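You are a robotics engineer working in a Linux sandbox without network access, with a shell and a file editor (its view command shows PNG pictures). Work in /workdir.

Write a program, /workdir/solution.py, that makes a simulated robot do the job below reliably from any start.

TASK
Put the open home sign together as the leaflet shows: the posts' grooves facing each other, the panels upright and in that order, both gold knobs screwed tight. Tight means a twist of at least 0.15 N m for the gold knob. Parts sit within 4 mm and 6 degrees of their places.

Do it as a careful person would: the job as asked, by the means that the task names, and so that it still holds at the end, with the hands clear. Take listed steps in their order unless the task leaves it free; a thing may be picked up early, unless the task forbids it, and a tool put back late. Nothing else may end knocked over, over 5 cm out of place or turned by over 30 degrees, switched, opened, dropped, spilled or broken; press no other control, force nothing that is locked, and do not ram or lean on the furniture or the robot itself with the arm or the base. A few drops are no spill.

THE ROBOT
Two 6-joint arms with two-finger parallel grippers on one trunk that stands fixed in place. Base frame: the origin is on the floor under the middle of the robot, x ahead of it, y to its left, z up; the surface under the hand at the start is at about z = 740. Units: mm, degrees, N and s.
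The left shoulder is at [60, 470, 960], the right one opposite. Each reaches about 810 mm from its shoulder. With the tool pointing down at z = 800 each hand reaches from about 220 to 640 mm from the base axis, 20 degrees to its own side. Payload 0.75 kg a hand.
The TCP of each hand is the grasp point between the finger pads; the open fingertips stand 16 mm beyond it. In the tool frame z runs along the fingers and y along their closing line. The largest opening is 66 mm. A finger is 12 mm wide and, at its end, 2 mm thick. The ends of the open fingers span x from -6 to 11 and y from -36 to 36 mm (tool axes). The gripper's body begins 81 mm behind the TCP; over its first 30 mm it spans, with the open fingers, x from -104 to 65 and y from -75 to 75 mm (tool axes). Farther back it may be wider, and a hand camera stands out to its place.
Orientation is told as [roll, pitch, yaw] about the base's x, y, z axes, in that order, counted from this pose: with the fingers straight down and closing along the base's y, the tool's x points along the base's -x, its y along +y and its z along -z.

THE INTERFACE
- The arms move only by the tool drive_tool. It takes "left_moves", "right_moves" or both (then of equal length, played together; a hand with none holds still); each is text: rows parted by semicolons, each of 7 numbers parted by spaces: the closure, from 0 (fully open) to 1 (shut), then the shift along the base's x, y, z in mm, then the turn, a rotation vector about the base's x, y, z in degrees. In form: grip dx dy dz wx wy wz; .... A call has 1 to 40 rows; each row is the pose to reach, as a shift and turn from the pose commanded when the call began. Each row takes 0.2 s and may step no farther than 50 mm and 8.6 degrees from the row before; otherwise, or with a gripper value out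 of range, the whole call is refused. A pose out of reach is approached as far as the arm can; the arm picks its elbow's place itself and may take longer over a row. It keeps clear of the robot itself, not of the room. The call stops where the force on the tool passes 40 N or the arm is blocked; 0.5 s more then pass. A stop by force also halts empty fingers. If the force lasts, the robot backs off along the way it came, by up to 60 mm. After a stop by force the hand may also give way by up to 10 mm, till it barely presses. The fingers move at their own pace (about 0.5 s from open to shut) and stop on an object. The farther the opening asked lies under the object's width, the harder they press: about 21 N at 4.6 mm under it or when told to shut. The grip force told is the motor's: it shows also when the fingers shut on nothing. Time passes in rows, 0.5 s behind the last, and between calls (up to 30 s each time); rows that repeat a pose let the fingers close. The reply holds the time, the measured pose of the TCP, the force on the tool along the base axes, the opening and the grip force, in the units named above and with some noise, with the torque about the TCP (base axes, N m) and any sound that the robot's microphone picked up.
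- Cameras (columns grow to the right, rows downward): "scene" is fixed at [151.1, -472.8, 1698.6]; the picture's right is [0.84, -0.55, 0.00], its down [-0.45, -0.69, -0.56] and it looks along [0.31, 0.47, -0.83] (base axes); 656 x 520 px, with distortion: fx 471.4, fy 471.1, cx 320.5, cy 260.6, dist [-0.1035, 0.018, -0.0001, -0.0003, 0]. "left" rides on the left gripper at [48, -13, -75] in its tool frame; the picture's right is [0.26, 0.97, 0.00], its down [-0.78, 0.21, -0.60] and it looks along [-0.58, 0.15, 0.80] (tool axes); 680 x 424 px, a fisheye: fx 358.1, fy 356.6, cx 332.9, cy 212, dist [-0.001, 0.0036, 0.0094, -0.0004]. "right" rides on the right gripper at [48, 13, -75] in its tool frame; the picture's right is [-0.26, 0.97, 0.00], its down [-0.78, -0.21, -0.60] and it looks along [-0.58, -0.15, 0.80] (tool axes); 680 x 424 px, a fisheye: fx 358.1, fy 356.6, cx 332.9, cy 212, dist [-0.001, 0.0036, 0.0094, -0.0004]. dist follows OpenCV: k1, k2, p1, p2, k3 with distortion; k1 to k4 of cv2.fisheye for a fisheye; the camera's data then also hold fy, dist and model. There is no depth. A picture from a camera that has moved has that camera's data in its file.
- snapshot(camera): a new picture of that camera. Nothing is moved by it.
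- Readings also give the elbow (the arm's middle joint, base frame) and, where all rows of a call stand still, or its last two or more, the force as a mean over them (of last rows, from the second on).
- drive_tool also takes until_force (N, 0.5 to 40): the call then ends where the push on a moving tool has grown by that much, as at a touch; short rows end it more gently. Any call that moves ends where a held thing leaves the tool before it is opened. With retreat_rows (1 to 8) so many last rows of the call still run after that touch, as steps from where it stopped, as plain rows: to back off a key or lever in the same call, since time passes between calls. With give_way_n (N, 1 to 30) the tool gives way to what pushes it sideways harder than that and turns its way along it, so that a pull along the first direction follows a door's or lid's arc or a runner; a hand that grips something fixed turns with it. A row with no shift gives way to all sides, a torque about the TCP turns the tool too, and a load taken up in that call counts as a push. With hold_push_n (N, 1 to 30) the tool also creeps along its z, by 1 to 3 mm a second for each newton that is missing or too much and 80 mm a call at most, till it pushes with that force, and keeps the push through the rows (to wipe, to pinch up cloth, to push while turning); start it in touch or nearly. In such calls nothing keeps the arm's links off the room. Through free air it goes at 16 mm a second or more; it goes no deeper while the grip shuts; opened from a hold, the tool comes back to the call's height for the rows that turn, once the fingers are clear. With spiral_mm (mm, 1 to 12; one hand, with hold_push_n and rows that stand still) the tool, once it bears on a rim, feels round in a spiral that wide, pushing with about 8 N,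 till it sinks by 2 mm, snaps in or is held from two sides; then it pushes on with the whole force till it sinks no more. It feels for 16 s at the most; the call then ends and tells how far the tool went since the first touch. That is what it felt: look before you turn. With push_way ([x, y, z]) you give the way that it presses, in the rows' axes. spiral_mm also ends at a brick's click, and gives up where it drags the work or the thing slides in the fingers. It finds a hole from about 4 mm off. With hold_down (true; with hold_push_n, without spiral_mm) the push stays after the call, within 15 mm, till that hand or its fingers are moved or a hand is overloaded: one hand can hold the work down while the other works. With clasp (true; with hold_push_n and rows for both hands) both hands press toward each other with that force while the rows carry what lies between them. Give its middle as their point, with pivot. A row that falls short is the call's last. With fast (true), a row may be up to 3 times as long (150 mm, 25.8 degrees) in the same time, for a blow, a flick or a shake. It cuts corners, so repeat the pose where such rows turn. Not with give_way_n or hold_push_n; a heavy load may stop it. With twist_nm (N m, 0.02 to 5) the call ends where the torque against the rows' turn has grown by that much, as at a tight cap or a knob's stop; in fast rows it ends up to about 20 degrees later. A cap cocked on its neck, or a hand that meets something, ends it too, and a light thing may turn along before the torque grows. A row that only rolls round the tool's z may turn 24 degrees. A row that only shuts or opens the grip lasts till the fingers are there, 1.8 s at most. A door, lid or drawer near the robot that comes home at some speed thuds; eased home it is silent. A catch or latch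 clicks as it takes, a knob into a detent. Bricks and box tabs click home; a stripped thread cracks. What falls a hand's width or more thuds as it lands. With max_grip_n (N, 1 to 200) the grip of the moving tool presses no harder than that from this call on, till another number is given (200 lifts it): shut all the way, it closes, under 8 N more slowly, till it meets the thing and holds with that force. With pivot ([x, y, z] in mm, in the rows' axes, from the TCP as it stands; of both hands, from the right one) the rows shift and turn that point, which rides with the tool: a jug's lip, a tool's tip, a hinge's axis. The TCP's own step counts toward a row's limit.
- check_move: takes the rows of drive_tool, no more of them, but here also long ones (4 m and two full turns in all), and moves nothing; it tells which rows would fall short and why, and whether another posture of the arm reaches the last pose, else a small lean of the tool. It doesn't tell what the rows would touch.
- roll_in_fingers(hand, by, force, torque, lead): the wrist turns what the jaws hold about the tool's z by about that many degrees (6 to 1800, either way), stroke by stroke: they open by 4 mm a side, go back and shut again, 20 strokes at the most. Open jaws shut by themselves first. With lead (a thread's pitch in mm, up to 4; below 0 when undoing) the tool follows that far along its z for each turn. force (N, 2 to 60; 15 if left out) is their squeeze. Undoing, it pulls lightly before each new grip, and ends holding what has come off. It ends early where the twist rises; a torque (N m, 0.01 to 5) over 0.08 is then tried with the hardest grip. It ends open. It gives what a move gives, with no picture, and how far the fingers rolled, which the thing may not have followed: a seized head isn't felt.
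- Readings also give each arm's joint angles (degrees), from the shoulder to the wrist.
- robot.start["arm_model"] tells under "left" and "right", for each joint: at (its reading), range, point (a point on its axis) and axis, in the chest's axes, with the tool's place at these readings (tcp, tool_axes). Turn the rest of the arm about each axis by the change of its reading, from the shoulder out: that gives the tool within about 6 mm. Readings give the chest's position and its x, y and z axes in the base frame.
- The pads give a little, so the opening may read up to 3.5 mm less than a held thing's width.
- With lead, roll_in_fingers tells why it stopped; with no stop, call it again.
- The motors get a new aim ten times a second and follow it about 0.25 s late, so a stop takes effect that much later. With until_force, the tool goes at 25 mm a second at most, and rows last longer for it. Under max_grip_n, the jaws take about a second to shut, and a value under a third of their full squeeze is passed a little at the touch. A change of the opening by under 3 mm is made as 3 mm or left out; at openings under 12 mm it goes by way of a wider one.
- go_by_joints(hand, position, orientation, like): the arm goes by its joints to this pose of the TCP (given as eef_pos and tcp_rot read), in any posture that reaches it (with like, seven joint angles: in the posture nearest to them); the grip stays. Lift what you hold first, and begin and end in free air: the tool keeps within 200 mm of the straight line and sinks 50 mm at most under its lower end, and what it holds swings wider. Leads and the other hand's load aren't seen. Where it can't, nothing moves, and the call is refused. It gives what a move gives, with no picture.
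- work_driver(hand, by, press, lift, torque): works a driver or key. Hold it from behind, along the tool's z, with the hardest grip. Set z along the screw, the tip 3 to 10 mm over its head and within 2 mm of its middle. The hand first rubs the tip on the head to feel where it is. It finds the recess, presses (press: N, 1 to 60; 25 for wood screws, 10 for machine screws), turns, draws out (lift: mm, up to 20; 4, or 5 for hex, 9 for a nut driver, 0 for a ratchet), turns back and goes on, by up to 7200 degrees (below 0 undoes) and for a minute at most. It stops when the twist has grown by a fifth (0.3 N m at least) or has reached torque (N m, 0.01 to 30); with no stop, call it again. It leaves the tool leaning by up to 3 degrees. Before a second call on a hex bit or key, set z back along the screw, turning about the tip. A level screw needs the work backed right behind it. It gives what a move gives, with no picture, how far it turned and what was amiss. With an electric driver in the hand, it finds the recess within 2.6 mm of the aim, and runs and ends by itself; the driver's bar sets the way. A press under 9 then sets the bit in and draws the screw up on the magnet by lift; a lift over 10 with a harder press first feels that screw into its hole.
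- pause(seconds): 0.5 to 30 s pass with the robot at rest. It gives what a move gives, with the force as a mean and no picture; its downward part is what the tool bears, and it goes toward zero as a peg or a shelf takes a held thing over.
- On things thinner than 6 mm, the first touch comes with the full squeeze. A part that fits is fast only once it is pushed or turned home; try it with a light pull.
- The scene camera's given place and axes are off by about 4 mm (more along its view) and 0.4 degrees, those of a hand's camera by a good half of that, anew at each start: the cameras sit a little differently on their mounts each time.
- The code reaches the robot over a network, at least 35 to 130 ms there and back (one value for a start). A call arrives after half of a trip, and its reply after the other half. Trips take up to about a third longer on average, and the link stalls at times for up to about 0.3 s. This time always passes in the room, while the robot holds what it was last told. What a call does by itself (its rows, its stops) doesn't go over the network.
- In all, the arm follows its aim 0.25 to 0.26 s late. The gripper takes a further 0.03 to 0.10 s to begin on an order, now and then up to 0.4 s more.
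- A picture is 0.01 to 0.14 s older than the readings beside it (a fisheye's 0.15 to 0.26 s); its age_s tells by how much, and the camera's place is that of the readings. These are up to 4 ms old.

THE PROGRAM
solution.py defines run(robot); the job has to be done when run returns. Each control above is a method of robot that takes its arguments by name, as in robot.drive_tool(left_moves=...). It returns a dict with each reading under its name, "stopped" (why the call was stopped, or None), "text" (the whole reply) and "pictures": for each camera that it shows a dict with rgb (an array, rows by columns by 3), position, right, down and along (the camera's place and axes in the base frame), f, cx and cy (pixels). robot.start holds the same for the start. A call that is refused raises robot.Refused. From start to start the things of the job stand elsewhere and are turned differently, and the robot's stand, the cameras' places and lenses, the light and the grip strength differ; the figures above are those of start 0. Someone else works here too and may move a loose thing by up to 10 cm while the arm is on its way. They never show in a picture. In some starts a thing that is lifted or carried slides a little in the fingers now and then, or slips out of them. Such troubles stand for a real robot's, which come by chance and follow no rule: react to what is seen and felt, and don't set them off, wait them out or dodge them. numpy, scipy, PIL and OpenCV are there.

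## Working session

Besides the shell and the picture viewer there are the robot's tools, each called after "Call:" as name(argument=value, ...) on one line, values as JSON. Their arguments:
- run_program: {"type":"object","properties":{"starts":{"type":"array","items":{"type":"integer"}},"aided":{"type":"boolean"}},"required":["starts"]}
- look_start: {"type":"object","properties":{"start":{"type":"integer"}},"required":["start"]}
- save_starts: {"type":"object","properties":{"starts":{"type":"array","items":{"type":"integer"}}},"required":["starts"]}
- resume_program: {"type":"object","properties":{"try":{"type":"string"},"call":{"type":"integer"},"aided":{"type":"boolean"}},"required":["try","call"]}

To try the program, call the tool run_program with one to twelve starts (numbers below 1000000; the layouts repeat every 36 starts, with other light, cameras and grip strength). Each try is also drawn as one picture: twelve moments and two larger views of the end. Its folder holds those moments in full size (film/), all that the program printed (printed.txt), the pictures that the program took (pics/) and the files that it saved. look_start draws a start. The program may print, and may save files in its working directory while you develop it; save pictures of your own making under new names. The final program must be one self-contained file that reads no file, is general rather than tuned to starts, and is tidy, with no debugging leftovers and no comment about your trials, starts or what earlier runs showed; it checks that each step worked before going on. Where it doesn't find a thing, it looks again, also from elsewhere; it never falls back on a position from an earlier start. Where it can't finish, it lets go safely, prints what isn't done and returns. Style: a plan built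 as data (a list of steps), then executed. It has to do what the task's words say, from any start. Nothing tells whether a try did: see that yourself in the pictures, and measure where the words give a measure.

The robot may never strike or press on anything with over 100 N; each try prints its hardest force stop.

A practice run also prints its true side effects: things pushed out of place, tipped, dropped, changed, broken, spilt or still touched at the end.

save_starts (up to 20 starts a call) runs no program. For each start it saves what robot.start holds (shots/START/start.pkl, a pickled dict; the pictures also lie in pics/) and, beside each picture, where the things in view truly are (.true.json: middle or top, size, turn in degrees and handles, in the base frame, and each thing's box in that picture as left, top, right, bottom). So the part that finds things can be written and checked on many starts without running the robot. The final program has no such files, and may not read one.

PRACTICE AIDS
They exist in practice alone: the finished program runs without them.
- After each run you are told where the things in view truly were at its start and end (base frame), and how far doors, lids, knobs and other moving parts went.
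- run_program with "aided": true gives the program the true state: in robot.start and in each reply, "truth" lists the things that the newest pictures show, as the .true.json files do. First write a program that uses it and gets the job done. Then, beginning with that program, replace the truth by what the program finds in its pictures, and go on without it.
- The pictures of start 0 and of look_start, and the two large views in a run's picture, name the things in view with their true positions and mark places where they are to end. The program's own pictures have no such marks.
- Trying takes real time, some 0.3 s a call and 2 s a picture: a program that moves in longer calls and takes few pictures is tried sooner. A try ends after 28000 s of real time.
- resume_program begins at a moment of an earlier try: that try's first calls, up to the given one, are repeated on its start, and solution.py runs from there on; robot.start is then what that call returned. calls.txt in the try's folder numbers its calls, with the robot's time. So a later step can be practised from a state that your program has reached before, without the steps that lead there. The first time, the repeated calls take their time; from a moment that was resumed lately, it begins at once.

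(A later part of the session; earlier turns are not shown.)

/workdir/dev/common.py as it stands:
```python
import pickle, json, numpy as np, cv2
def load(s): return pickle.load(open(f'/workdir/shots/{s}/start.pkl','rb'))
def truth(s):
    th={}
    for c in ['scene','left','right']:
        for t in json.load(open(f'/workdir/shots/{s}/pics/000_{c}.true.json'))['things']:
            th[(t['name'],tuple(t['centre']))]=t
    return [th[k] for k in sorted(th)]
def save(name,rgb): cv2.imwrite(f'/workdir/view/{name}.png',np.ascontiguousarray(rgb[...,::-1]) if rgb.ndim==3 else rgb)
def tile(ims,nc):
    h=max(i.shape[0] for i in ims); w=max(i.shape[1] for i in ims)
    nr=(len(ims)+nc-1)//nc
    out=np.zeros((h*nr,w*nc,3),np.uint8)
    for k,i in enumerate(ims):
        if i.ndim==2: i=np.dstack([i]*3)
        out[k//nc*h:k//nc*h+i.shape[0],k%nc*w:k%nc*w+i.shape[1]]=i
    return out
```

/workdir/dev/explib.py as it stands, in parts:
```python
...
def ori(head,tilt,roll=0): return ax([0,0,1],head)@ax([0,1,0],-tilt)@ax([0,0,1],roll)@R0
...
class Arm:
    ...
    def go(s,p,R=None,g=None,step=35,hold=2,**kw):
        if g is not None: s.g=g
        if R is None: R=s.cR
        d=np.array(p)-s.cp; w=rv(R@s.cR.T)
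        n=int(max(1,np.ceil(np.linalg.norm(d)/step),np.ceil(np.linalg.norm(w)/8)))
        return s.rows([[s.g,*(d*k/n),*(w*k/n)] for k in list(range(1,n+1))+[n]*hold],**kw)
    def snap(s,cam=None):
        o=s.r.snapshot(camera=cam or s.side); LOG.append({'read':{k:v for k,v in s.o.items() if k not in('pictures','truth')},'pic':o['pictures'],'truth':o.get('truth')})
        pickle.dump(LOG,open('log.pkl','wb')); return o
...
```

Call:
run_program(starts=[31], aided=true)

```text
start 31: the program ran to its end; ended at 48 s after 36 calls; force stops 0; side effects: none; picture: runs/005_start31/film.png
truly, at the start (base frame, mm): black sign foot middle [391.0, 66.0, 752.0], turned -178.0 degrees; white grooved post middle [385.0, 193.0, 833.0], turned -56.0 degrees; white grooved post middle [451.0, 238.0, 833.0], turned -56.0 degrees; white times panel middle [324.0, -219.0, 764.0], turned -79.0 degrees; blue sale panel middle [442.0, -195.0, 782.0], turned -79.0 degrees; red open home panel middle [383.0, -207.0, 766.0], turned -79.0 degrees; white top rail middle [473.0, 439.0, 746.0], turned -10.0 degrees; gold knob middle [510.0, -120.0, 754.0], turned -159.0 degrees; gold knob middle [431.0, -21.0, 754.0], turned 156.0 degrees; panel stand middle [383.0, -207.0, 749.0], turned -79.0 degrees; post block middle [418.0, 215.0, 754.0], turned -56.0 degrees; sign leaflet middle [664.0, -21.0, 873.0], turned -89.0 degrees
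truly, at the end (base frame, mm): black sign foot middle [391.0, 66.0, 752.0], turned -178.0 degrees; white grooved post middle [385.0, 193.0, 833.0], turned -56.0 degrees; white grooved post middle [451.0, 238.0, 833.0], turned -56.0 degrees; white times panel middle [324.0, -219.0, 764.0], turned -79.0 degrees; blue sale panel middle [444.0, -207.0, 782.0], turned -78.0 degrees; red open home panel middle [383.0, -207.0, 766.0], turned -79.0 degrees; white top rail middle [489.0, 361.0, 746.0], turned -27.0 degrees; gold knob middle [510.0, -120.0, 754.0], turned -159.0 degrees; gold knob middle [431.0, -21.0, 754.0], turned 156.0 degrees; panel stand middle [383.0, -207.0, 749.0], turned -79.0 degrees; post block middle [418.0, 215.0, 754.0], turned -56.0 degrees; sign leaflet middle [664.0, -21.0, 873.0], turned -89.0 degrees
2] w 66.1 0.1 None []
right 7.0 [ 518.5 -111.1  947.9] err [-1.5 -1.1 -2.1] [-0.2  0.9  0.6] F [-8.6, -9.4, 0.3] T [-0.09, 0.22, -0.16] w 66.1 0.1 None []
right 8.5 [528.  -61.9 947.8] err [-2.  -1.9 -2.2] [0.  0.8 0.6] F [-10.8, -10.8, -0.4] T [0.09, -0.24, 0.15] w 66.1 0.1 None []
right 10.9 [ 381.  -150.3  995.3] err [ 1.  -0.3 -4.7] [-0.2  0.7  0.1] F [11.7, 11.4, 0.3] T [0.12, -0.25, 0.0] w 66.1 0.1 None []
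right 13.2 [ 328.1 -300.4  952.4] err [-1.9 -0.4  2.4] [ 0.2  0.7 -0.1] F [9.3, 6.3, 0.4] T [-0.25, 0.18, -0.04] w 66.1 0.0 None []
right 15.1 [ 307.4 -195.1  869. ] err [-1.2  0.9  7.5] [ 0.8 -0.3  0.1] F [-1.9, -0.9, 3.5] T [-0.05, 0.06, -0.12] w 66.1 0.1 None []
right 17.4 [ 347.3 -299.4  999.1] err [-2.7  0.6 -0.9] [0.1 1.  0.2] F [-0.3, -0.6, -5.9] T [0.06, -0.27, 0.01] w 66.1 0.1 None []
right 20.5 [407.  -31.6 800.1] err [-2.  -2.3 -0.5] [0.2 1.  0.1] F [-10.1, -14.3, 2.9] T [0.31, -0.06, -0.04] w 66.1 0.1 None []
right 22.4 [404.8 -44.6 773.8] err [ -5.5  -3.  -10.6] [-1.   1.8  0.6] F [8.9, 11.5, -7.5] T [-0.25, 0.12, 0.07] w 66.1 0.0 None []
right 25.6 [ 347.8 -301.5  997.7] err [-2.2 -1.5 -2.3] [0.1 1.2 0.2] F [2.8, 1.3, -4.9] T [-0.04, -0.04, 0.02] w 66.1 0.1 None []
left 27.2 [ 398.2  378.4 1017.9] err [-1.8 -1.6 -2.1] [ 0.   0.4 -0. ] F [-9.3, 3.0, -2.4] T [0.13, 0.27, 0.02] w 66.1 0.2 None []
left 29.3 [439.5 424.9 876. ] err [-4.1 -0.7 -0.7] [-0.2  0.6  0.3] F [-9.7, 0.8, 0.9] T [0.15, 0.26, -0.05] w 66.1 0.1 None []
left 31.3 [547.7 416.8 797.9] err [-7.3 -1.4 -1. ] [-0.5  0.6 -0.1] F [-13.4, 1.4, 3.7] T [-0.08, 0.2, 0.1] w 66.1 0.2 None []
left 34.5 [ 348.2  301.2 1014. ] err [-1.8  1.2 -6. ] [-0.1  0.3 -0.1] F [8.1, -5.1, 0.0] T [-0.32, -0.26, -0.02] w 66.1 0.0 None []
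left 37.1 [367.6 212.1 967.5] err [-3.3  4.7 -0.2] [0.1 1.2 0.5] F [-8.4, 7.4, -1.5] T [0.28, 0.25, -0.01] w 66.1 0.0 None []
left 38.6 [380.2 194.7 950.9] err [-2.7  3.2 -0.5] [-0.4  0.9  0.2] F [-10.5, 9.5, -3.1] T [-0.31, -0.19, -0.01] w 66.1 0.1 None []
left 41.4 [329.5 200.4 993.6] err [-0.5  0.4 -6.4] [ 0.5  0.4 -0.3] F [11.4, -9.3, 1.3] T [0.32, 0.21, -0.09] w 66.1 0.0 None []
left 43.2 [297.6  84.  997. ] err [-2.4  4.  -3. ] [ 0.1 -0.4 -0.1] F [-9.6, 12.4, -4.6] T [-0.26, -0.27, 0.01] w 66.1 0.0 None []
left 45.6 [286.6  63.8 810.6] err [-1.1  3.1  0.6] [-0.2 -0.5  0.4] F [0.9, -2.7, 4.1] T [0.35, 0.18, -0.09] w 66.1 0.0 None []
left 47.9 [282.5  63.  986.2] err [  2.5   3.  -13.8] [1.6 0.5 0.1] F [0.2, -0.2, -6.9] T [-0.28, -0.29, 0.0] w 66.1 0.1 None []
```

```bash
cd /workdir/dev; ls ../runs/005_start31 ../runs/005_start31/pics | grep -v json | tr '\n' ' '; python3 -c "
from common import *; from geo import *
L=pickle.load(open('../runs/005_start31/log.pkl','rb'))
ims=[list(l['pic'].values())[0]['rgb'][::-1,::-1] for l in L]
print(len(ims))
for l in L: print(l['read']['time_s'],[(t['name'][:7],t['centre'],t['yaw']) for t in l['truth'] if 'blue' in t['name'] or 'rail' in t['name']])
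for k in range(4):
  if ims[4*k:]: save('a%d'%k,cv2.resize(tile(ims[4*k:4*k+4],2),None,fx=1.4,fy=1.4,interpolation=cv2.INTER_CUBIC))"
```

```text
../runs/005_start31: calls.txt film film.png log.pkl pics printed.txt solution.py  ../runs/005_start31/pics: 000_left.png 000_right.png 000_scene.png 005_right.png 007_right.png 009_right.png 013_right.png 015_right.png 019_right.png 021_right.png 025_left.png 028_left.png 030_left.png 034_left.png 036_left.png 040_left.png 042_left.png 14
5.4 [('blue sa', [442.0, -195.0, 782.0], -79.0), ('white t', [473.0, 439.0, 746.0], -10.0)]
7.0 [('blue sa', [442.0, -195.0, 782.0], -79.0), ('white t', [473.0, 439.0, 746.0], -10.0)]
8.5 [('blue sa', [442.0, -195.0, 782.0], -79.0), ('white t', [473.0, 439.0, 746.0], -10.0)]
13.2 [('blue sa', [442.0, -195.0, 782.0], -79.0), ('white t', [473.0, 439.0, 746.0], -10.0)]
15.1 [('blue sa', [442.0, -195.0, 782.0], -79.0), ('white t', [473.0, 439.0, 746.0], -10.0)]
20.5 [('blue sa', [442.0, -195.0, 782.0], -79.0), ('white t', [473.0, 439.0, 746.0], -10.0)]
22.4 [('blue sa', [444.0, -195.0, 782.0], -79.0), ('white t', [473.0, 439.0, 746.0], -10.0)]
27.2 [('blue sa', [444.0, -207.0, 782.0], -78.0), ('white t', [473.0, 439.0, 746.0], -10.0)]
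29.3 [('blue sa', [444.0, -207.0, 782.0], -78.0), ('white t', [473.0, 439.0, 746.0], -10.0)]
31.3 [('blue sa', [444.0, -207.0, 782.0], -78.0), ('white t', [489.0, 361.0, 746.0], -27.0)]
37.1 [('blue sa', [444.0, -207.0, 782.0], -78.0), ('white t', [489.0, 361.0, 746.0], -27.0)]
38.6 [('blue sa', [444.0, -207.0, 782.0], -78.0), ('white t', [489.0, 361.0, 746.0], -27.0)]
43.2 [('blue sa', [444.0, -207.0, 782.0], -78.0), ('white t', [489.0, 361.0, 746.0], -27.0)]
45.6 [('blue sa', [444.0, -207.0, 782.0], -78.0), ('white t', [489.0, 361.0, 746.0], -27.0)]
```

View /workdir/view/a0.png

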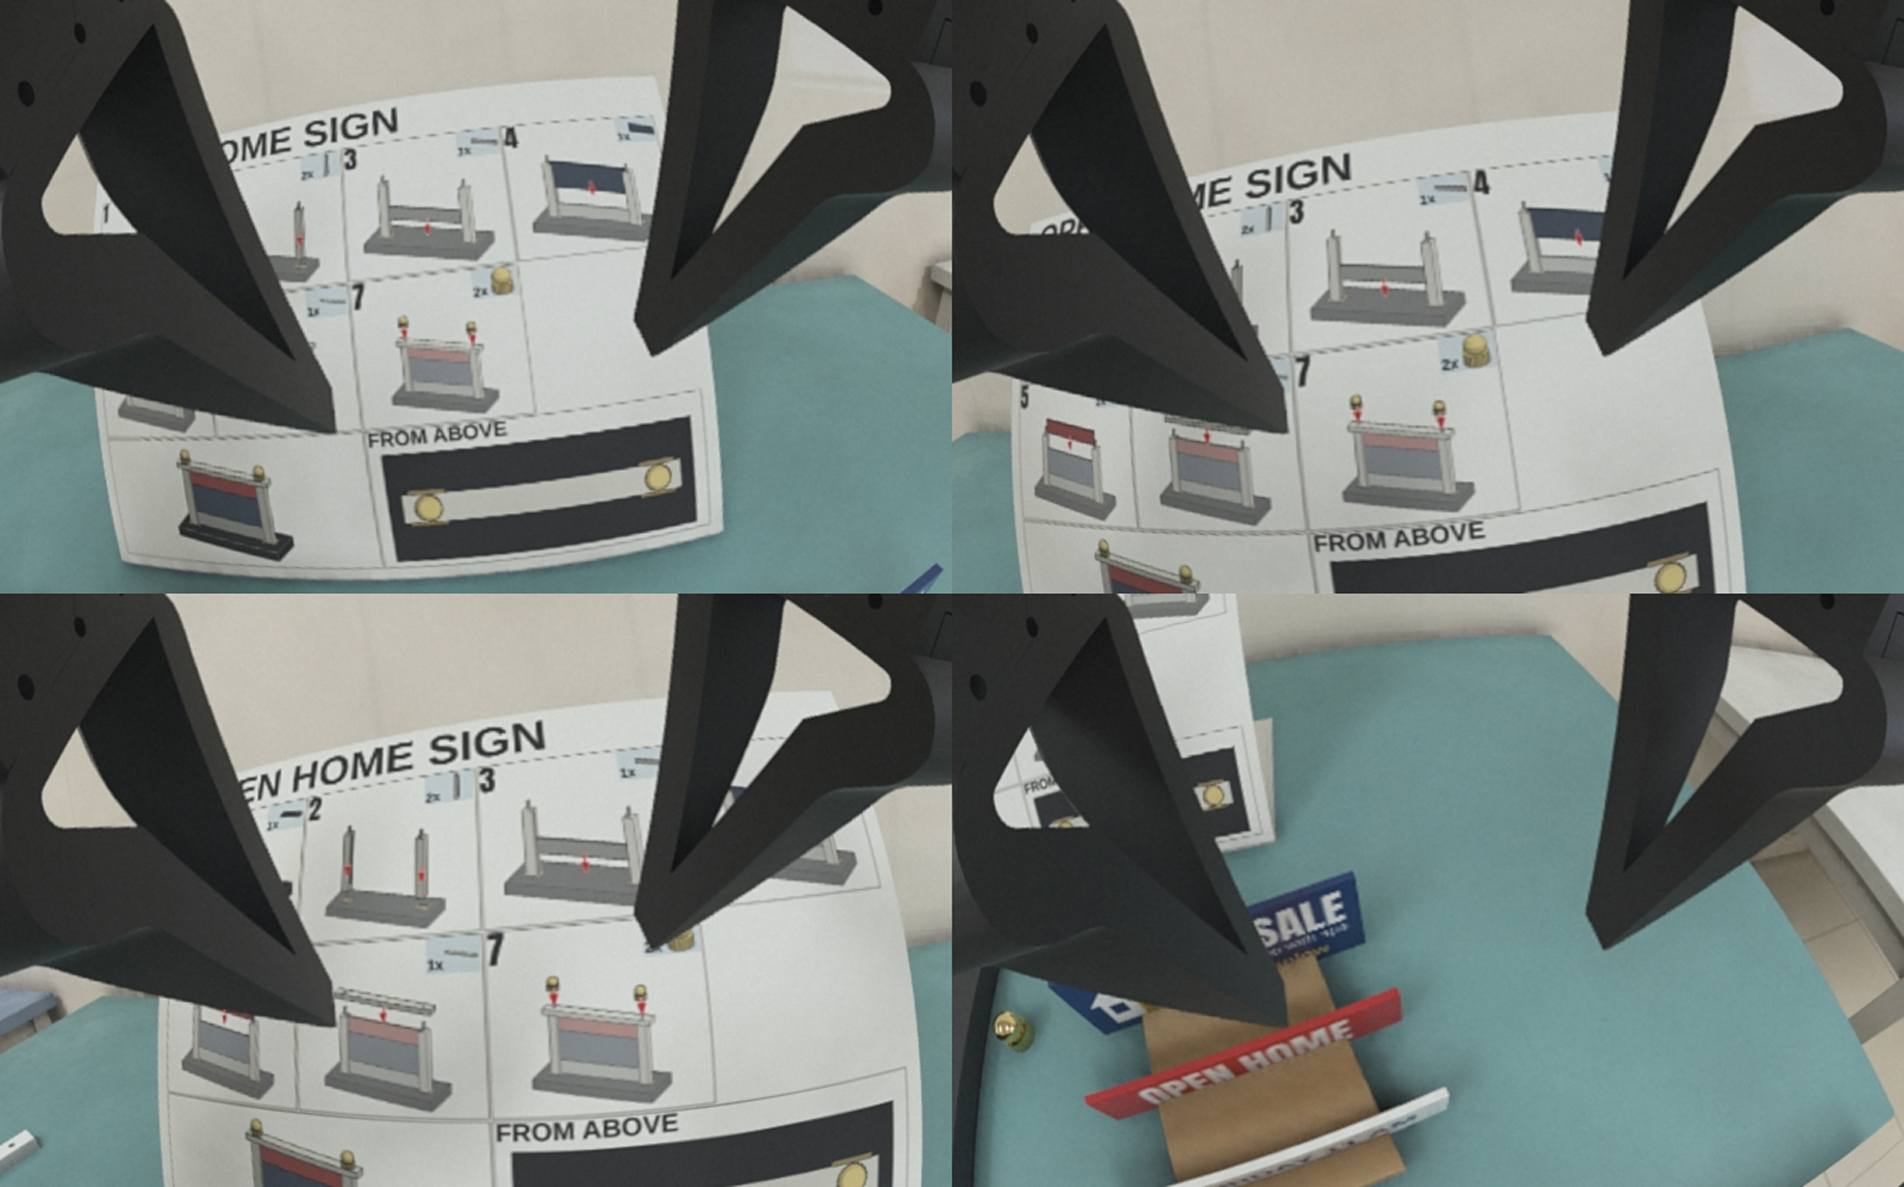

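View /workdir/view/a1.png

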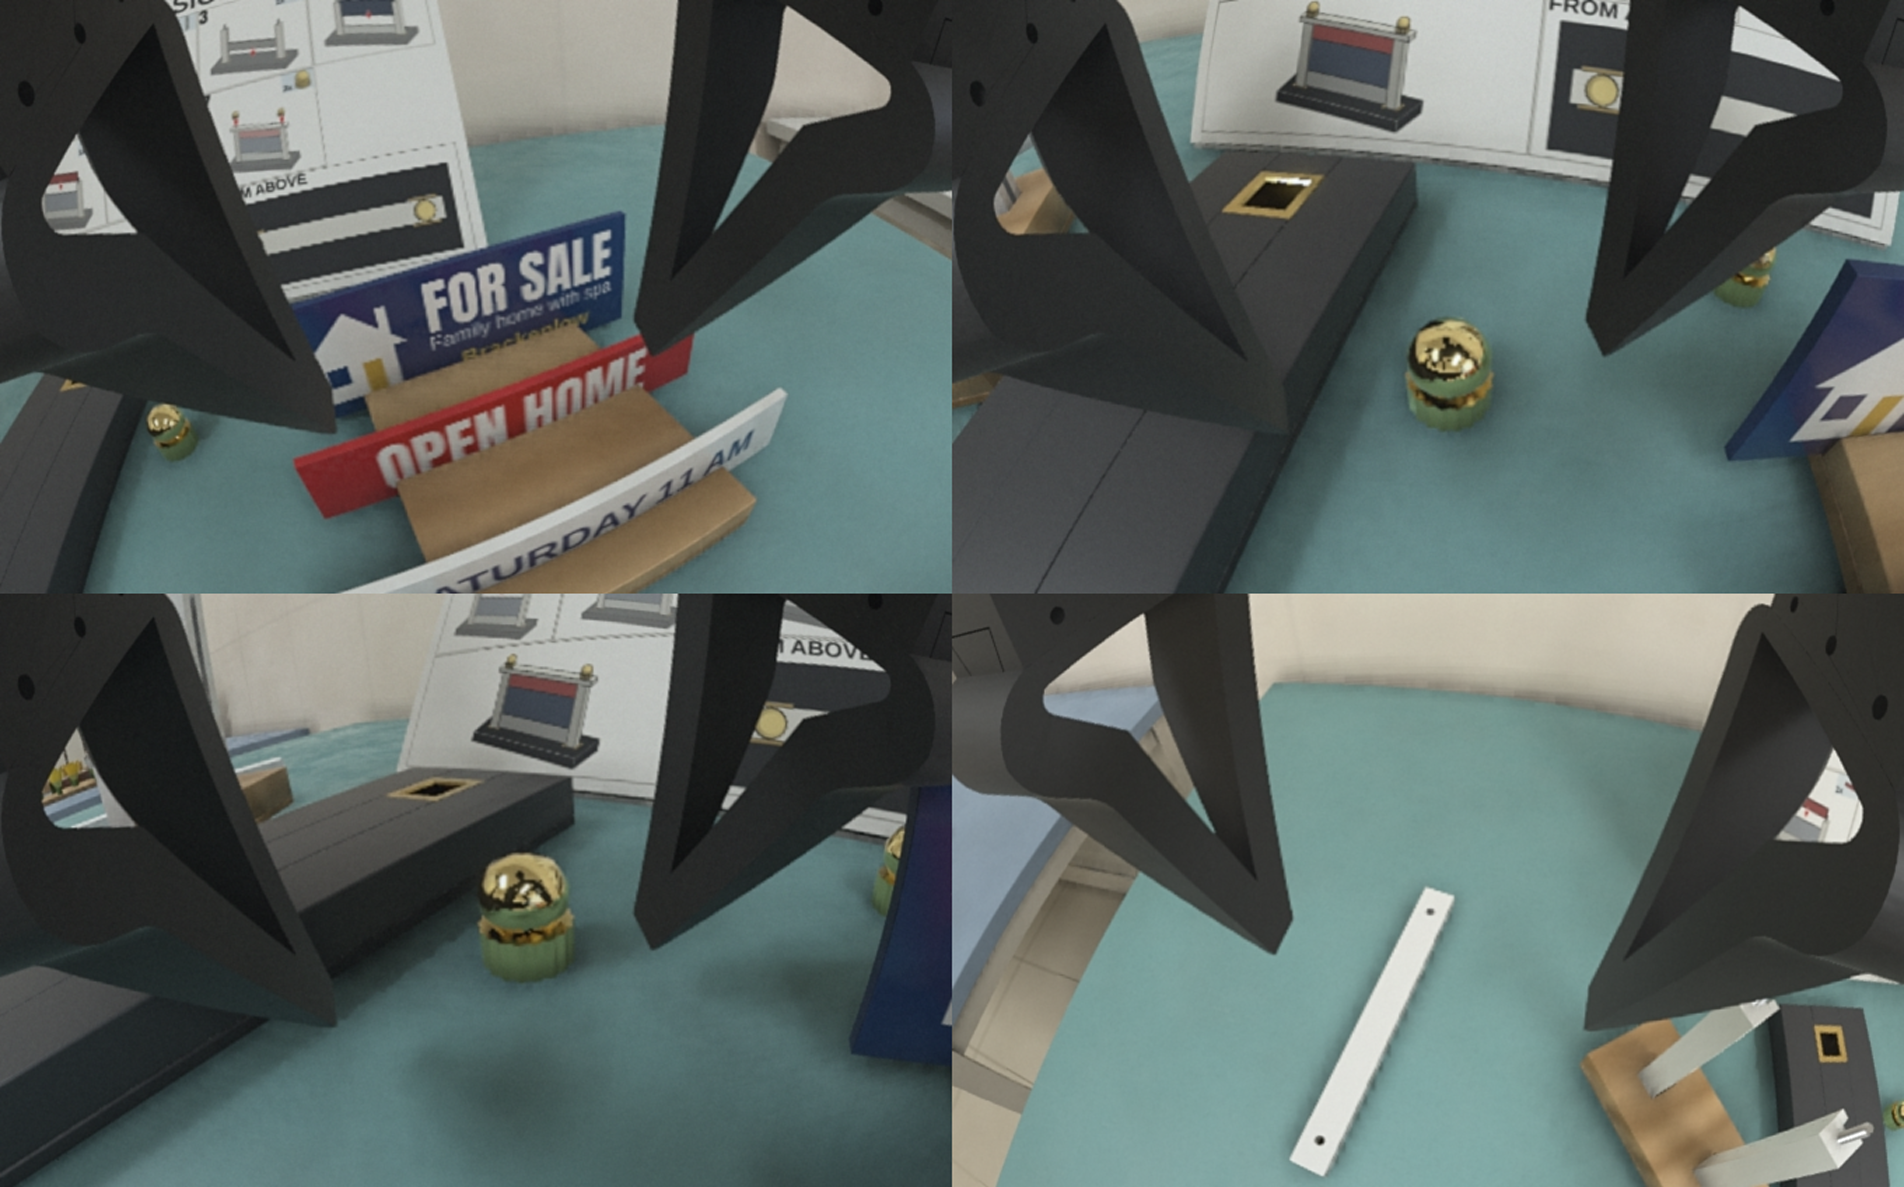

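View /workdir/view/a2.png

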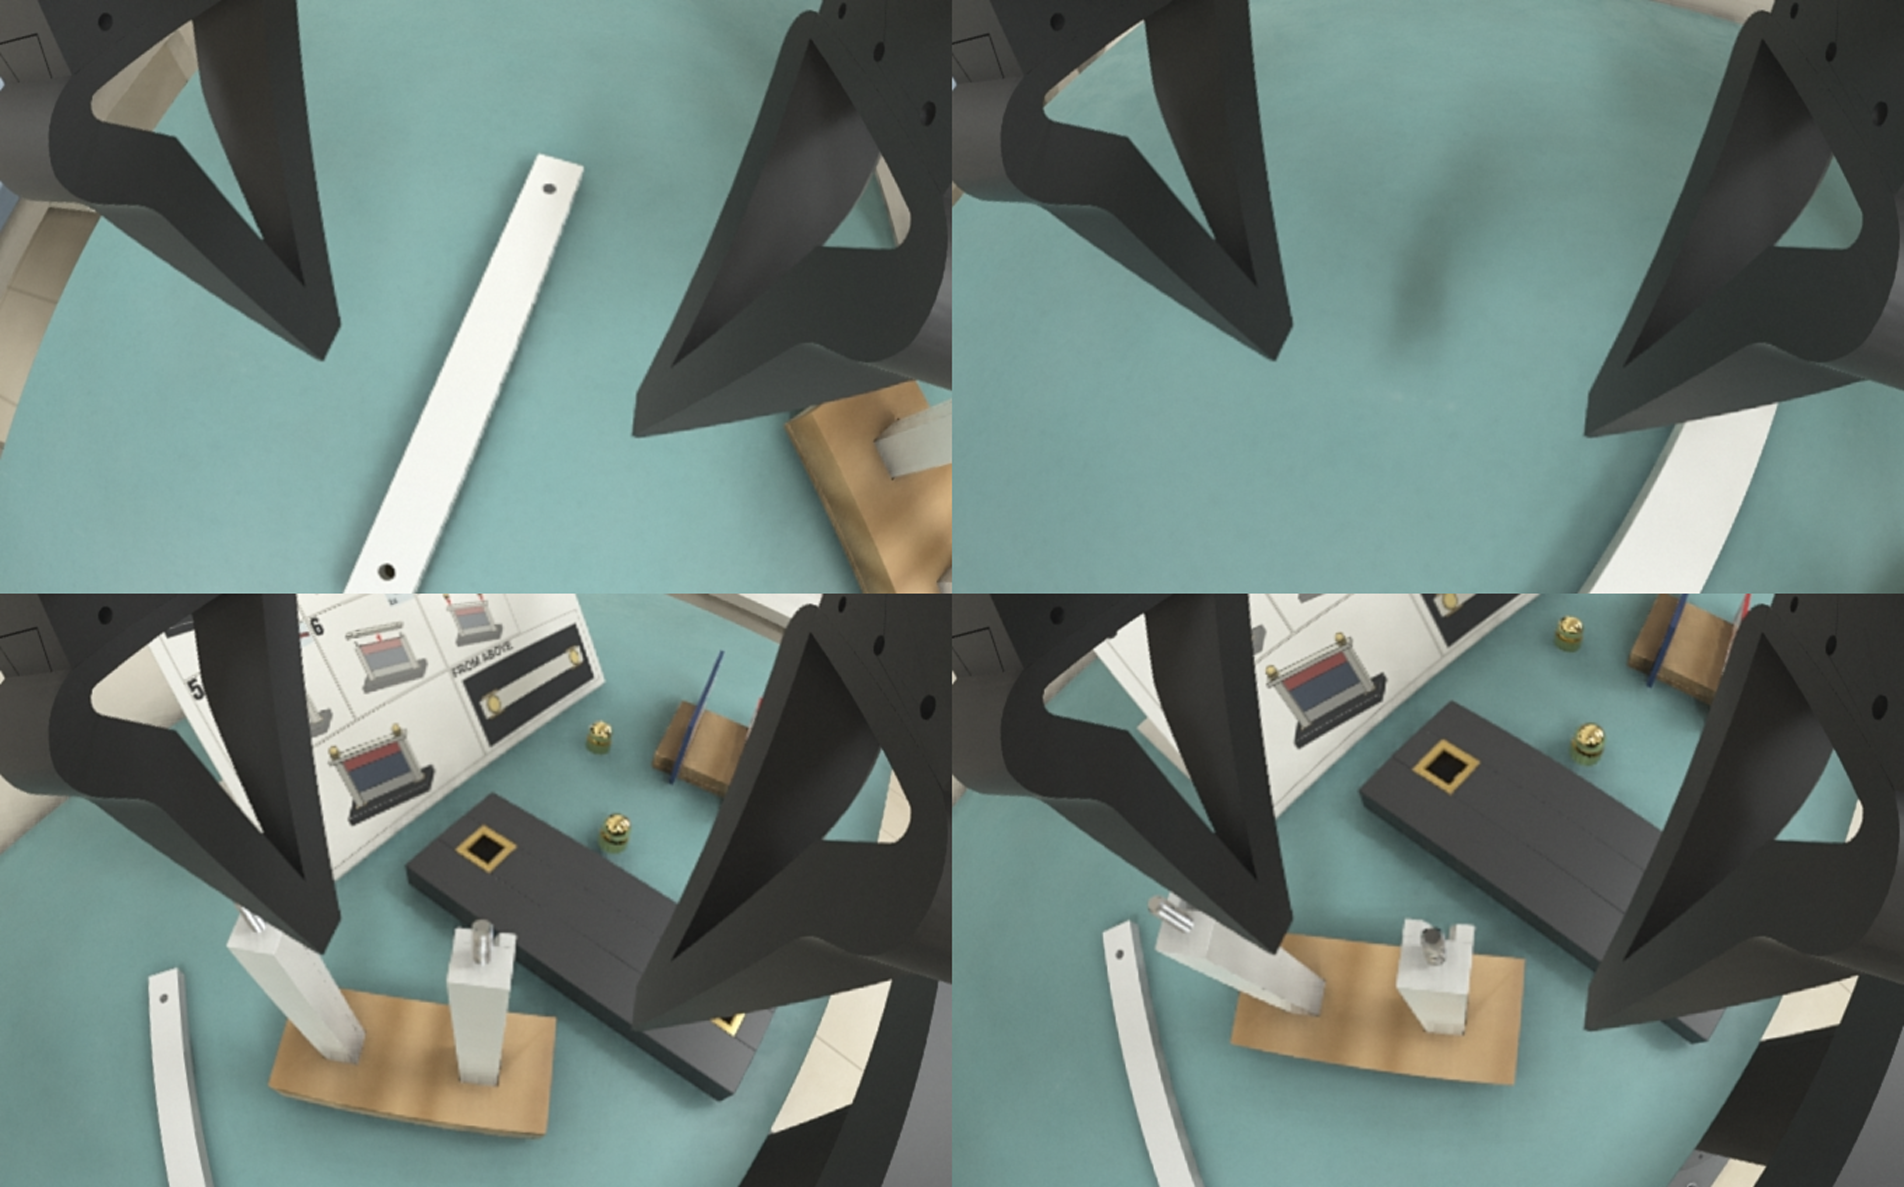

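```bash
cd /workdir; cat dev/explib.py > solution.py; cat >> solution.py <<'E'
def run(robot):
    L=Arm(robot,'left'); R=Arm(robot,'right')
    L.go([300,380,1050],ori(0,0))
    R.go([380,-170,900],ori(0,0)); R.snap()
    base=R.cp.copy()
    print('small steps')
    for k in range(1,9): R.go(base+[k,0,0],hold=1)
    for k in range(7,-3,-1): R.go(base+[k,0,0],hold=1)
    for k in range(1,9): R.go(base+[0,0,-k],hold=1)
    for k in range(7,-5,-1): R.go(base+[0,0,-k],hold=1)
    print('pause')
    o=robot.pause(seconds=3); print(o['right_eef_pos'])
    for trial in range(4):
        R.go(base+[30*(-1)**trial,20*(-1)**(trial//2),30*(-1)**trial]); R.go(base)
        rows=[]
        for a in [8,-6.5,5,-4,3,-2,1,0,0]: rows.append([0,a*.7,a*.7,a,0,0,0])
        R.rows(rows)
    R.go([322,-169,830],ori(0,0)); R.snap()
    R.go([322,-169,800],ori(0,0)); R.snap()
    R.go([322,-169,800],ori(0,0),g=1,hold=5); R.snap()
E
```

```text
(no output)
```

Call:
run_program(starts=[24], aided=true)

```text
start 24: the program ran to its end; ended at 73 s after 60 calls; force stops 0; side effects: none; picture: runs/006_start24/film.png
truly, at the start (base frame, mm): black sign foot middle [417.0, -191.0, 752.0], turned -13.0 degrees; white grooved post middle [390.0, 51.0, 833.0], turned -112.0 degrees; white grooved post middle [465.0, 22.0, 833.0], turned -112.0 degrees; white times panel middle [484.0, -438.0, 764.0], turned -68.0 degrees; blue sale panel middle [595.0, -393.0, 782.0], turned -68.0 degrees; red open home panel middle [539.0, -415.0, 766.0], turned -68.0 degrees; white top rail middle [462.0, 307.0, 746.0], turned 8.0 degrees; gold knob middle [566.0, -18.0, 754.0], turned -172.0 degrees; gold knob middle [603.0, -190.0, 754.0], turned -75.0 degrees; post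 block middle [428.0, 36.0, 754.0], turned -112.0 degrees; panel stand middle [539.0, -415.0, 749.0], turned -68.0 degrees
truly, at the end (base frame, mm): black sign foot middle [417.0, -191.0, 752.0], turned -13.0 degrees; white grooved post middle [390.0, 51.0, 833.0], turned -112.0 degrees; white grooved post middle [465.0, 22.0, 833.0], turned -112.0 degrees; white times panel middle [484.0, -438.0, 764.0], turned -68.0 degrees; blue sale panel middle [595.0, -393.0, 782.0], turned -68.0 degrees; red open home panel middle [539.0, -415.0, 766.0], turned -68.0 degrees; white top rail middle [462.0, 307.0, 746.0], turned 8.0 degrees; gold knob middle [566.0, -18.0, 754.0], turned -172.0 degrees; gold knob middle [603.0, -190.0, 754.0], turned -75.0 degrees; post block middle [428.0, 36.0, 754.0], turned -112.0 degrees; panel stand middle [539.0, -415.0, 749.0], turned -68.0 degrees
 F [-1.4, -1.2, -5.6] T [0.28, -0.14, -0.06] w 65.9 0.1 None []
right 41.2 [ 376.5 -173.5  895.2] err [-3.5 -3.5 -6.8] [-0.6  0.7  0. ] F [-1.5, -1.6, -4.8] T [0.25, -0.19, -0.02] w 65.9 0.1 None []
right 42.3 [ 376.7 -173.4  895.4] err [-3.3 -3.4 -7.6] [-0.6  0.6  0. ] F [1.1, -0.1, -5.6] T [0.2, -0.19, -0.05] w 65.9 0.1 None []
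right 43.3 [ 376.3 -173.7  895.6] err [-3.7 -3.7 -8.4] [-0.7  0.7  0. ] F [-0.5, -0.2, -5.6] T [0.25, -0.18, -0.06] w 65.9 0.2 None []
pause
[376.8, -173.5, 896.9]
right 48.3 [ 407.3 -151.7  931.3] err [-2.7 -1.7  1.3] [-0.   0.   0.1] F [-10.3, -9.3, -2.4] T [0.24, -0.21, -0.03] w 65.9 0.1 None []
right 49.7 [ 378.4 -171.9  894.3] err [-1.6 -1.9 -5.7] [-0.7  0.7  0. ] F [12.0, 10.2, -2.3] T [-0.19, 0.24, 0.01] w 65.9 0.1 None []
right 52.1 [ 377.1 -173.   891.9] err [-2.9 -3.  -8.1] [-0.7  0.7  0. ] F [3.5, 3.9, -5.0] T [0.2, -0.13, -0.03] w 65.9 0.1 None []
right 53.5 [ 348.6 -150.7  873.7] err [-1.4 -0.7  3.7] [ 0.3 -0.4  0.1] F [1.0, 1.3, 4.2] T [-0.12, 0.29, -0.04] w 65.9 0.1 None []
right 54.9 [ 374.2 -172.2  889.5] err [ -5.8  -2.2 -10.5] [-0.8  0.7  0. ] F [-1.5, 0.1, -4.8] T [0.24, -0.18, -0.04] w 65.9 0.2 None []
right 57.3 [ 376.1 -171.8  893. ] err [-3.9 -1.8 -7. ] [-0.8  0.7  0.1] F [4.8, 4.2, -3.6] T [-0.03, 0.04, -0.04] w 65.9 0.0 None []
right 58.7 [ 407.  -193.3  919.2] err [ -3.   -3.3 -10.8] [-0.9  1.   0. ] F [-0.4, 1.1, -5.8] T [0.15, -0.26, 0.01] w 65.9 0.1 None []
right 60.1 [ 378.4 -171.9  895.1] err [-1.6 -1.9 -4.9] [-0.5  0.4  0.1] F [8.6, 8.0, -0.8] T [-0.21, 0.21, -0.01] w 65.9 0.0 None []
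right 62.5 [ 377.  -173.   893.5] err [-3.  -3.  -6.5] [-0.7  0.6  0.1] F [1.0, 2.5, -4.0] T [0.21, -0.13, 0.01] w 65.9 0.1 None []
right 63.9 [ 348.5 -193.1  865.1] err [-1.5 -3.1 -4.9] [-0.6  0.6  0.1] F [10.3, 10.1, -3.4] T [-0.18, 0.28, -0.04] w 65.9 0.0 None []
right 65.3 [ 375.4 -171.4  900.7] err [-4.6 -1.4  0.7] [ 0.  -0.1  0.1] F [-7.7, -8.6, -0.8] T [0.21, -0.19, -0.03] w 65.9 0.1 None []
right 67.7 [ 377.  -171.1  899.8] err [-3.  -1.1 -0.2] [-0.1 -0.   0.1] F [0.4, 2.1, 0.4] T [-0.06, 0.08, -0.05] w 65.9 0.0 None []
right 69.3 [ 319.5 -169.3  833.6] err [-2.5 -0.3  3.6] [ 0.3 -0.3  0.1] F [2.2, 2.4, 2.8] T [-0.15, 0.29, -0.06] w 65.9 0.1 None []
right 70.7 [ 319.2 -169.7  804.8] err [-2.8 -0.7  4.8] [ 0.3 -0.4  0.1] F [0.7, 0.5, 5.8] T [-0.17, 0.27, -0.08] w 65.9 0.0 None []
right 73.0 [ 318.9 -170.1  803.6] err [-3.1 -1.1  3.6] [ 0.3 -0.4  0.2] F [0.7, -0.6, 3.1] T [-0.14, 0.23, -0.07] w 0.0 25.7 None []
```

```bash
cd /workdir; cut -c1-150 runs/*_start24/printed.txt; cd dev; python3 -c "
from common import *; from geo import *; import glob
L=pickle.load(open(glob.glob('../runs/*_start24/log.pkl')[-1],'rb'))
ims=[list(l['pic'].values())[0]['rgb'][::-1,::-1] for l in L]
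save('a0',cv2.resize(tile(ims,2),None,fx=1.2,fy=1.2,interpolation=cv2.INTER_CUBIC))"
```

```text
left 2.8 [ 300.8  380.6 1054. ] err [0.8 0.6 4. ] [-0.3  0.1  0. ] F [9.1, -1.8, 2.4] T [0.07, 0.04, -0.01] w 65.9 0.1 None []
right 4.8 [ 379.5 -171.9  904.2] err [-0.5 -1.9  4.2] [ 0.3 -0.2  0.3] F [-1.9, -1.1, 4.2] T [-0.2, 0.3, -0.02] w 65.9 0.0 None []
small steps
right 5.9 [ 379.4 -172.   903.2] err [-1.6 -2.   3.2] [ 0.2 -0.1  0.3] F [-2.8, -3.4, 3.1] T [-0.11, 0.24, 0.0] w 65.9 0.0 None []
right 6.9 [ 379.3 -172.2  902.1] err [-2.7 -2.2  2.1] [0.1 0.  0.3] F [-6.4, -6.3, 1.7] T [0.03, 0.06, 0.0] w 65.9 0.1 None []
right 8.0 [ 379.5 -172.1  901. ] err [-3.5 -2.1  1. ] [0.1 0.1 0.3] F [-8.9, -7.7, -0.4] T [0.11, 0.03, 0.02] w 65.9 0.0 None []
right 9.0 [ 380.3 -171.3  901. ] err [-3.7 -1.3  1. ] [0.1 0.  0.3] F [-9.4, -8.2, -0.1] T [0.23, -0.13, -0.04] w 65.9 0.0 None []
right 10.0 [ 381.7 -171.2  900.6] err [-3.3 -1.2  0.6] [0.1 0.  0.1] F [-8.8, -9.4, -1.1] T [0.27, -0.18, -0.05] w 65.9 0.0 None []
right 11.0 [ 382.7 -171.7  900.6] err [-3.3 -1.7  0.6] [0.1 0.  0.2] F [-9.7, -8.4, -1.3] T [0.26, -0.17, -0.04] w 65.9 0.0 None []
right 12.0 [ 383.4 -172.   900.4] err [-3.6 -2.   0.4] [0.1 0.  0.2] F [-10.4, -8.0, -1.0] T [0.26, -0.15, -0.05] w 65.9 0.0 None []
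right 13.0 [ 383.6 -171.9  900.4] err [-4.4 -1.9  0.4] [0.1 0.  0.2] F [-8.8, -7.8, -1.0] T [0.26, -0.13, -0.08] w 65.9 0.1 None []
right 14.1 [ 383.9 -171.7  900.4] err [-3.1 -1.7  0.4] [0.1 0.  0.2] F [-9.2, -7.8, -0.2] T [0.25, -0.18, -0.03] w 65.9 0.0 None []
right 15.1 [ 383.9 -172.   900.4] err [-2.1 -2.   0.4] [0.1 0.  0.2] F [-1.7, -2.2, 1.1] T [0.08, 0.03, -0.05] w 65.9 0.0 None []
right 16.1 [ 383.9 -172.   900.4] err [-1.1 -2.   0.4] [0.1 0.  0.2] F [-2.5, 0.0, 1.3] T [0.06, 0.0, 0.0] w 65.9 0.0 None []
right 17.1 [ 383.8 -172.   900.3] err [-0.2 -2.   0.3] [0.1 0.  0.2] F [2.5, 2.0, 2.0] T [-0.05, 0.13, -0.01] w 65.9 0.0 None []
right 18.1 [ 382.9 -172.2  899.5] err [-0.1 -2.2 -0.5] [-0.   0.1  0.1] F [6.1, 4.8, 2.4] T [-0.18, 0.27, 0.0] w 65.9 0.0 None []
right 19.1 [ 382.5 -172.   899.4] err [ 0.5 -2.  -0.6] [-0.   0.1  0.1] F [5.4, 4.1, 1.1] T [-0.16, 0.23, 0.0] w 65.9 0.1 None []
right 20.1 [ 381.3 -172.1  898.3] err [ 0.3 -2.1 -1.7] [-0.1  0.3  0.1] F [6.1, 5.4, 1.0] T [-0.14, 0.25, -0.02] w 65.9 0.1 None []
right 21.1 [ 380.8 -171.8  898.3] err [ 0.8 -1.8 -1.7] [-0.1  0.3  0.1] F [7.1, 5.7, 0.3] T [-0.06, 0.14, 0.01] w 65.9 0.1 None []
right 22.1 [ 379.  -172.1  896.8] err [ 0.  -2.1 -3.2] [-0.3  0.4 -0.1] F [8.0, 7.0, 0.3] T [-0.1, 0.29, 0.0] w 65.9 0.1 None []
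right 23.1 [ 377.9 -171.9  896.4] err [-0.1 -1.9 -3.6] [-0.4  0.5  0. ] F [9.3, 8.5, 0.3] T [-0.12, 0.28, -0.05] w 65.9 0.1 None []
right 24.1 [ 377.8 -171.9  896.4] err [-2.2 -1.9 -2.6] [-0.4  0.5  0. ] F [2.7, 1.1, -1.3] T [-0.1, 0.24, -0.04] w 65.9 0.0 None []
right 25.1 [ 378.1 -171.6  896.4] err [-1.9 -1.6 -1.6] [-0.3  0.4  0. ] F [3.2, 2.2, -0.2] T [-0.14, 0.3, -0.08] w 65.9 0.1 None []
right 26.1 [ 378.7 -171.3  896.2] err [-1.3 -1.3 -0.8] [-0.2  0.2  0. ] F [6.5, 5.8, 0.9] T [-0.14, 0.31, -0.03] w 65.9 0.0 None []
right 27.1 [ 378.9 -171.1  896.1] err [-1.1 -1.1  0.1] [-0.1  0.1  0. ] F [3.2, 4.5, 2.2] T [-0.16, 0.3, -0.02] w 65.9 0.1 None []
right 28.1 [ 379.1 -171.   895.6] err [-0.9 -1.   0.6] [-0.   0.1  0. ] F [4.4, 4.7, 1.6] T [-0.14, 0.3, -0.04] w 65.9 0.2 None []
right 29.1 [ 379.2 -170.9  895.3] err [-0.8 -0.9  1.3] [-0.  0.  0.] F [3.8, 4.1, 3.0] T [-0.1, 0.27, -0.04] w 65.9 0.1 None []
right 30.2 [ 379.2 -170.9  894.9] err [-0.8 -0.9  1.9] [ 0.1 -0.1  0. ] F [3.5, 3.6, 2.9] T [-0.14, 0.28, -0.04] w 65.9 0.0 None []
right 31.2 [ 379.4 -170.7  894.6] err [-0.6 -0.7  2.6] [ 0.2 -0.2  0. ] F [2.4, 2.4, 3.3] T [-0.18, 0.36, -0.04] w 65.9 0.1 None []
right 32.2 [ 379. -171.  894.] err [-1. -1.  1.] [ 0.1 -0.1  0. ] F [1.3, 0.7, 1.0] T [0.14, 0.0, -0.04] w 65.9 0.1 None []
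right 33.2 [ 378.9 -171.1  893.9] err [-1.1 -1.1 -0.1] [ 0.1 -0.1  0. ] F [1.0, 1.1, -0.2] T [0.25, -0.11, -0.06] w 65.9 0.0 None []
right 34.2 [ 378.7 -171.3  893.9] err [-1.3 -1.3 -1.1] [-0.  0.  0.] F [0.0, 0.0, -1.7] T [0.25, -0.15, -0.01] w 65.9 0.1 None []
right 35.2 [ 378.4 -171.7  893.9] err [-1.6 -1.7 -2.1] [-0.1  0.1  0. ] F [-3.3, -1.3, -2.5] T [0.26, -0.16, -0.02] w 65.9 0.1 None []
right 36.2 [ 378.2 -171.9  894. ] err [-1.8 -1.9 -3. ] [-0.2  0.2  0. ] F [-0.4, -1.0, -2.2] T [0.33, -0.19, -0.02] w 65.9 0.1 None []
right 37.2 [ 377.9 -172.2  894.1] err [-2.1 -2.2 -3.9] [-0.3  0.3  0. ] F [1.1, 0.9, -4.5] T [0.27, -0.2, -0.02] w 65.9 0.1 None []
right 38.2 [ 377.1 -172.9  894.2] err [-2.9 -2.9 -4.8] [-0.4  0.4  0. ] F [-1.5, -1.6, -4.0] T [0.29, -0.17, -0.02] w 65.9 0.1 None []
right 39.2 [ 376.8 -173.2  894.5] err [-3.2 -3.2 -5.5] [-0.6  0.6  0. ] F [-2.4, -2.9, -4.2] T [0.24, -0.15, -0.04] w 65.9 0.2 None []
right 40.2 [ 376.9 -173.1  894.9] err [-3.1 -3.1 -6.1] [-0.5  0.6  0. ] F [-1.4, -1.2, -5.6] T [0.28, -0.14, -0.06] w 65.9 0.1 None []
right 41.2 [ 376.5 -173.5  895.2] err [-3.5 -3.5 -6.8] [-0.6  0.7  0. ] F [-1.5, -1.6, -4.8] T [0.25, -0.19, -0.02] w 65.9 0.1 None []
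right 42.3 [ 376.7 -173.4  895.4] err [-3.3 -3.4 -7.6] [-0.6  0.6  0. ] F [1.1, -0.1, -5.6] T [0.2, -0.19, -0.05] w 65.9 0.1 None []
right 43.3 [ 376.3 -173.7  895.6] err [-3.7 -3.7 -8.4] [-0.7  0.7  0. ] F [-0.5, -0.2, -5.6] T [0.25, -0.18, -0.06] w 65.9 0.2 None []
pause
[376.8, -173.5, 896.9]
right 48.3 [ 407.3 -151.7  931.3] err [-2.7 -1.7  1.3] [-0.   0.   0.1] F [-10.3, -9.3, -2.4] T [0.24, -0.21, -0.03] w 65.9 0.1 None []
right 49.7 [ 378.4 -171.9  894.3] err [-1.6 -1.9 -5.7] [-0.7  0.7  0. ] F [12.0, 10.2, -2.3] T [-0.19, 0.24, 0.01] w 65.9 0.1 None []
right 52.1 [ 377.1 -173.   891.9] err [-2.9 -3.  -8.1] [-0.7  0.7  0. ] F [3.5, 3.9, -5.0] T [0.2, -0.13, -0.03] w 65.9 0.1 None []
right 53.5 [ 348.6 -150.7  873.7] err [-1.4 -0.7  3.7] [ 0.3 -0.4  0.1] F [1.0, 1.3, 4.2] T [-0.12, 0.29, -0.04] w 65.9 0.1 None []
right 54.9 [ 374.2 -172.2  889.5] err [ -5.8  -2.2 -10.5] [-0.8  0.7  0. ] F [-1.5, 0.1, -4.8] T [0.24, -0.18, -0.04] w 65.9 0.2 None []
right 57.3 [ 376.1 -171.8  893. ] err [-3.9 -1.8 -7. ] [-0.8  0.7  0.1] F [4.8, 4.2, -3.6] T [-0.03, 0.04, -0.04] w 65.9 0.0 None []
right 58.7 [ 407.  -193.3  919.2] err [ -3.   -3.3 -10.8] [-0.9  1.   0. ] F [-0.4, 1.1, -5.8] T [0.15, -0.26, 0.01] w 65.9 0.1 None []
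right 60.1 [ 378.4 -171.9  895.1] err [-1.6 -1.9 -4.9] [-0.5  0.4  0.1] F [8.6, 8.0, -0.8] T [-0.21, 0.21, -0.01] w 65.9 0.0 None []
right 62.5 [ 377.  -173.   893.5] err [-3.  -3.  -6.5] [-0.7  0.6  0.1] F [1.0, 2.5, -4.0] T [0.21, -0.13, 0.01] w 65.9 0.1 None []
right 63.9 [ 348.5 -193.1  865.1] err [-1.5 -3.1 -4.9] [-0.6  0.6  0.1] F [10.3, 10.1, -3.4] T [-0.18, 0.28, -0.04] w 65.9 0.0 None []
right 65.3 [ 375.4 -171.4  900.7] err [-4.6 -1.4  0.7] [ 0.  -0.1  0.1] F [-7.7, -8.6, -0.8] T [0.21, -0.19, -0.03] w 65.9 0.1 None []
right 67.7 [ 377.  -171.1  899.8] err [-3.  -1.1 -0.2] [-0.1 -0.   0.1] F [0.4, 2.1, 0.4] T [-0.06, 0.08, -0.05] w 65.9 0.0 None []
right 69.3 [ 319.5 -169.3  833.6] err [-2.5 -0.3  3.6] [ 0.3 -0.3  0.1] F [2.2, 2.4, 2.8] T [-0.15, 0.29, -0.06] w 65.9 0.1 None []
right 70.7 [ 319.2 -169.7  804.8] err [-2.8 -0.7  4.8] [ 0.3 -0.4  0.1] F [0.7, 0.5, 5.8] T [-0.17, 0.27, -0.08] w 65.9 0.0 None []
right 73.0 [ 318.9 -170.1  803.6] err [-3.1 -1.1  3.6] [ 0.3 -0.4  0.2] F [0.7, -0.6, 3.1] T [-0.14, 0.23, -0.07] w 0.0 25.7 None []
```

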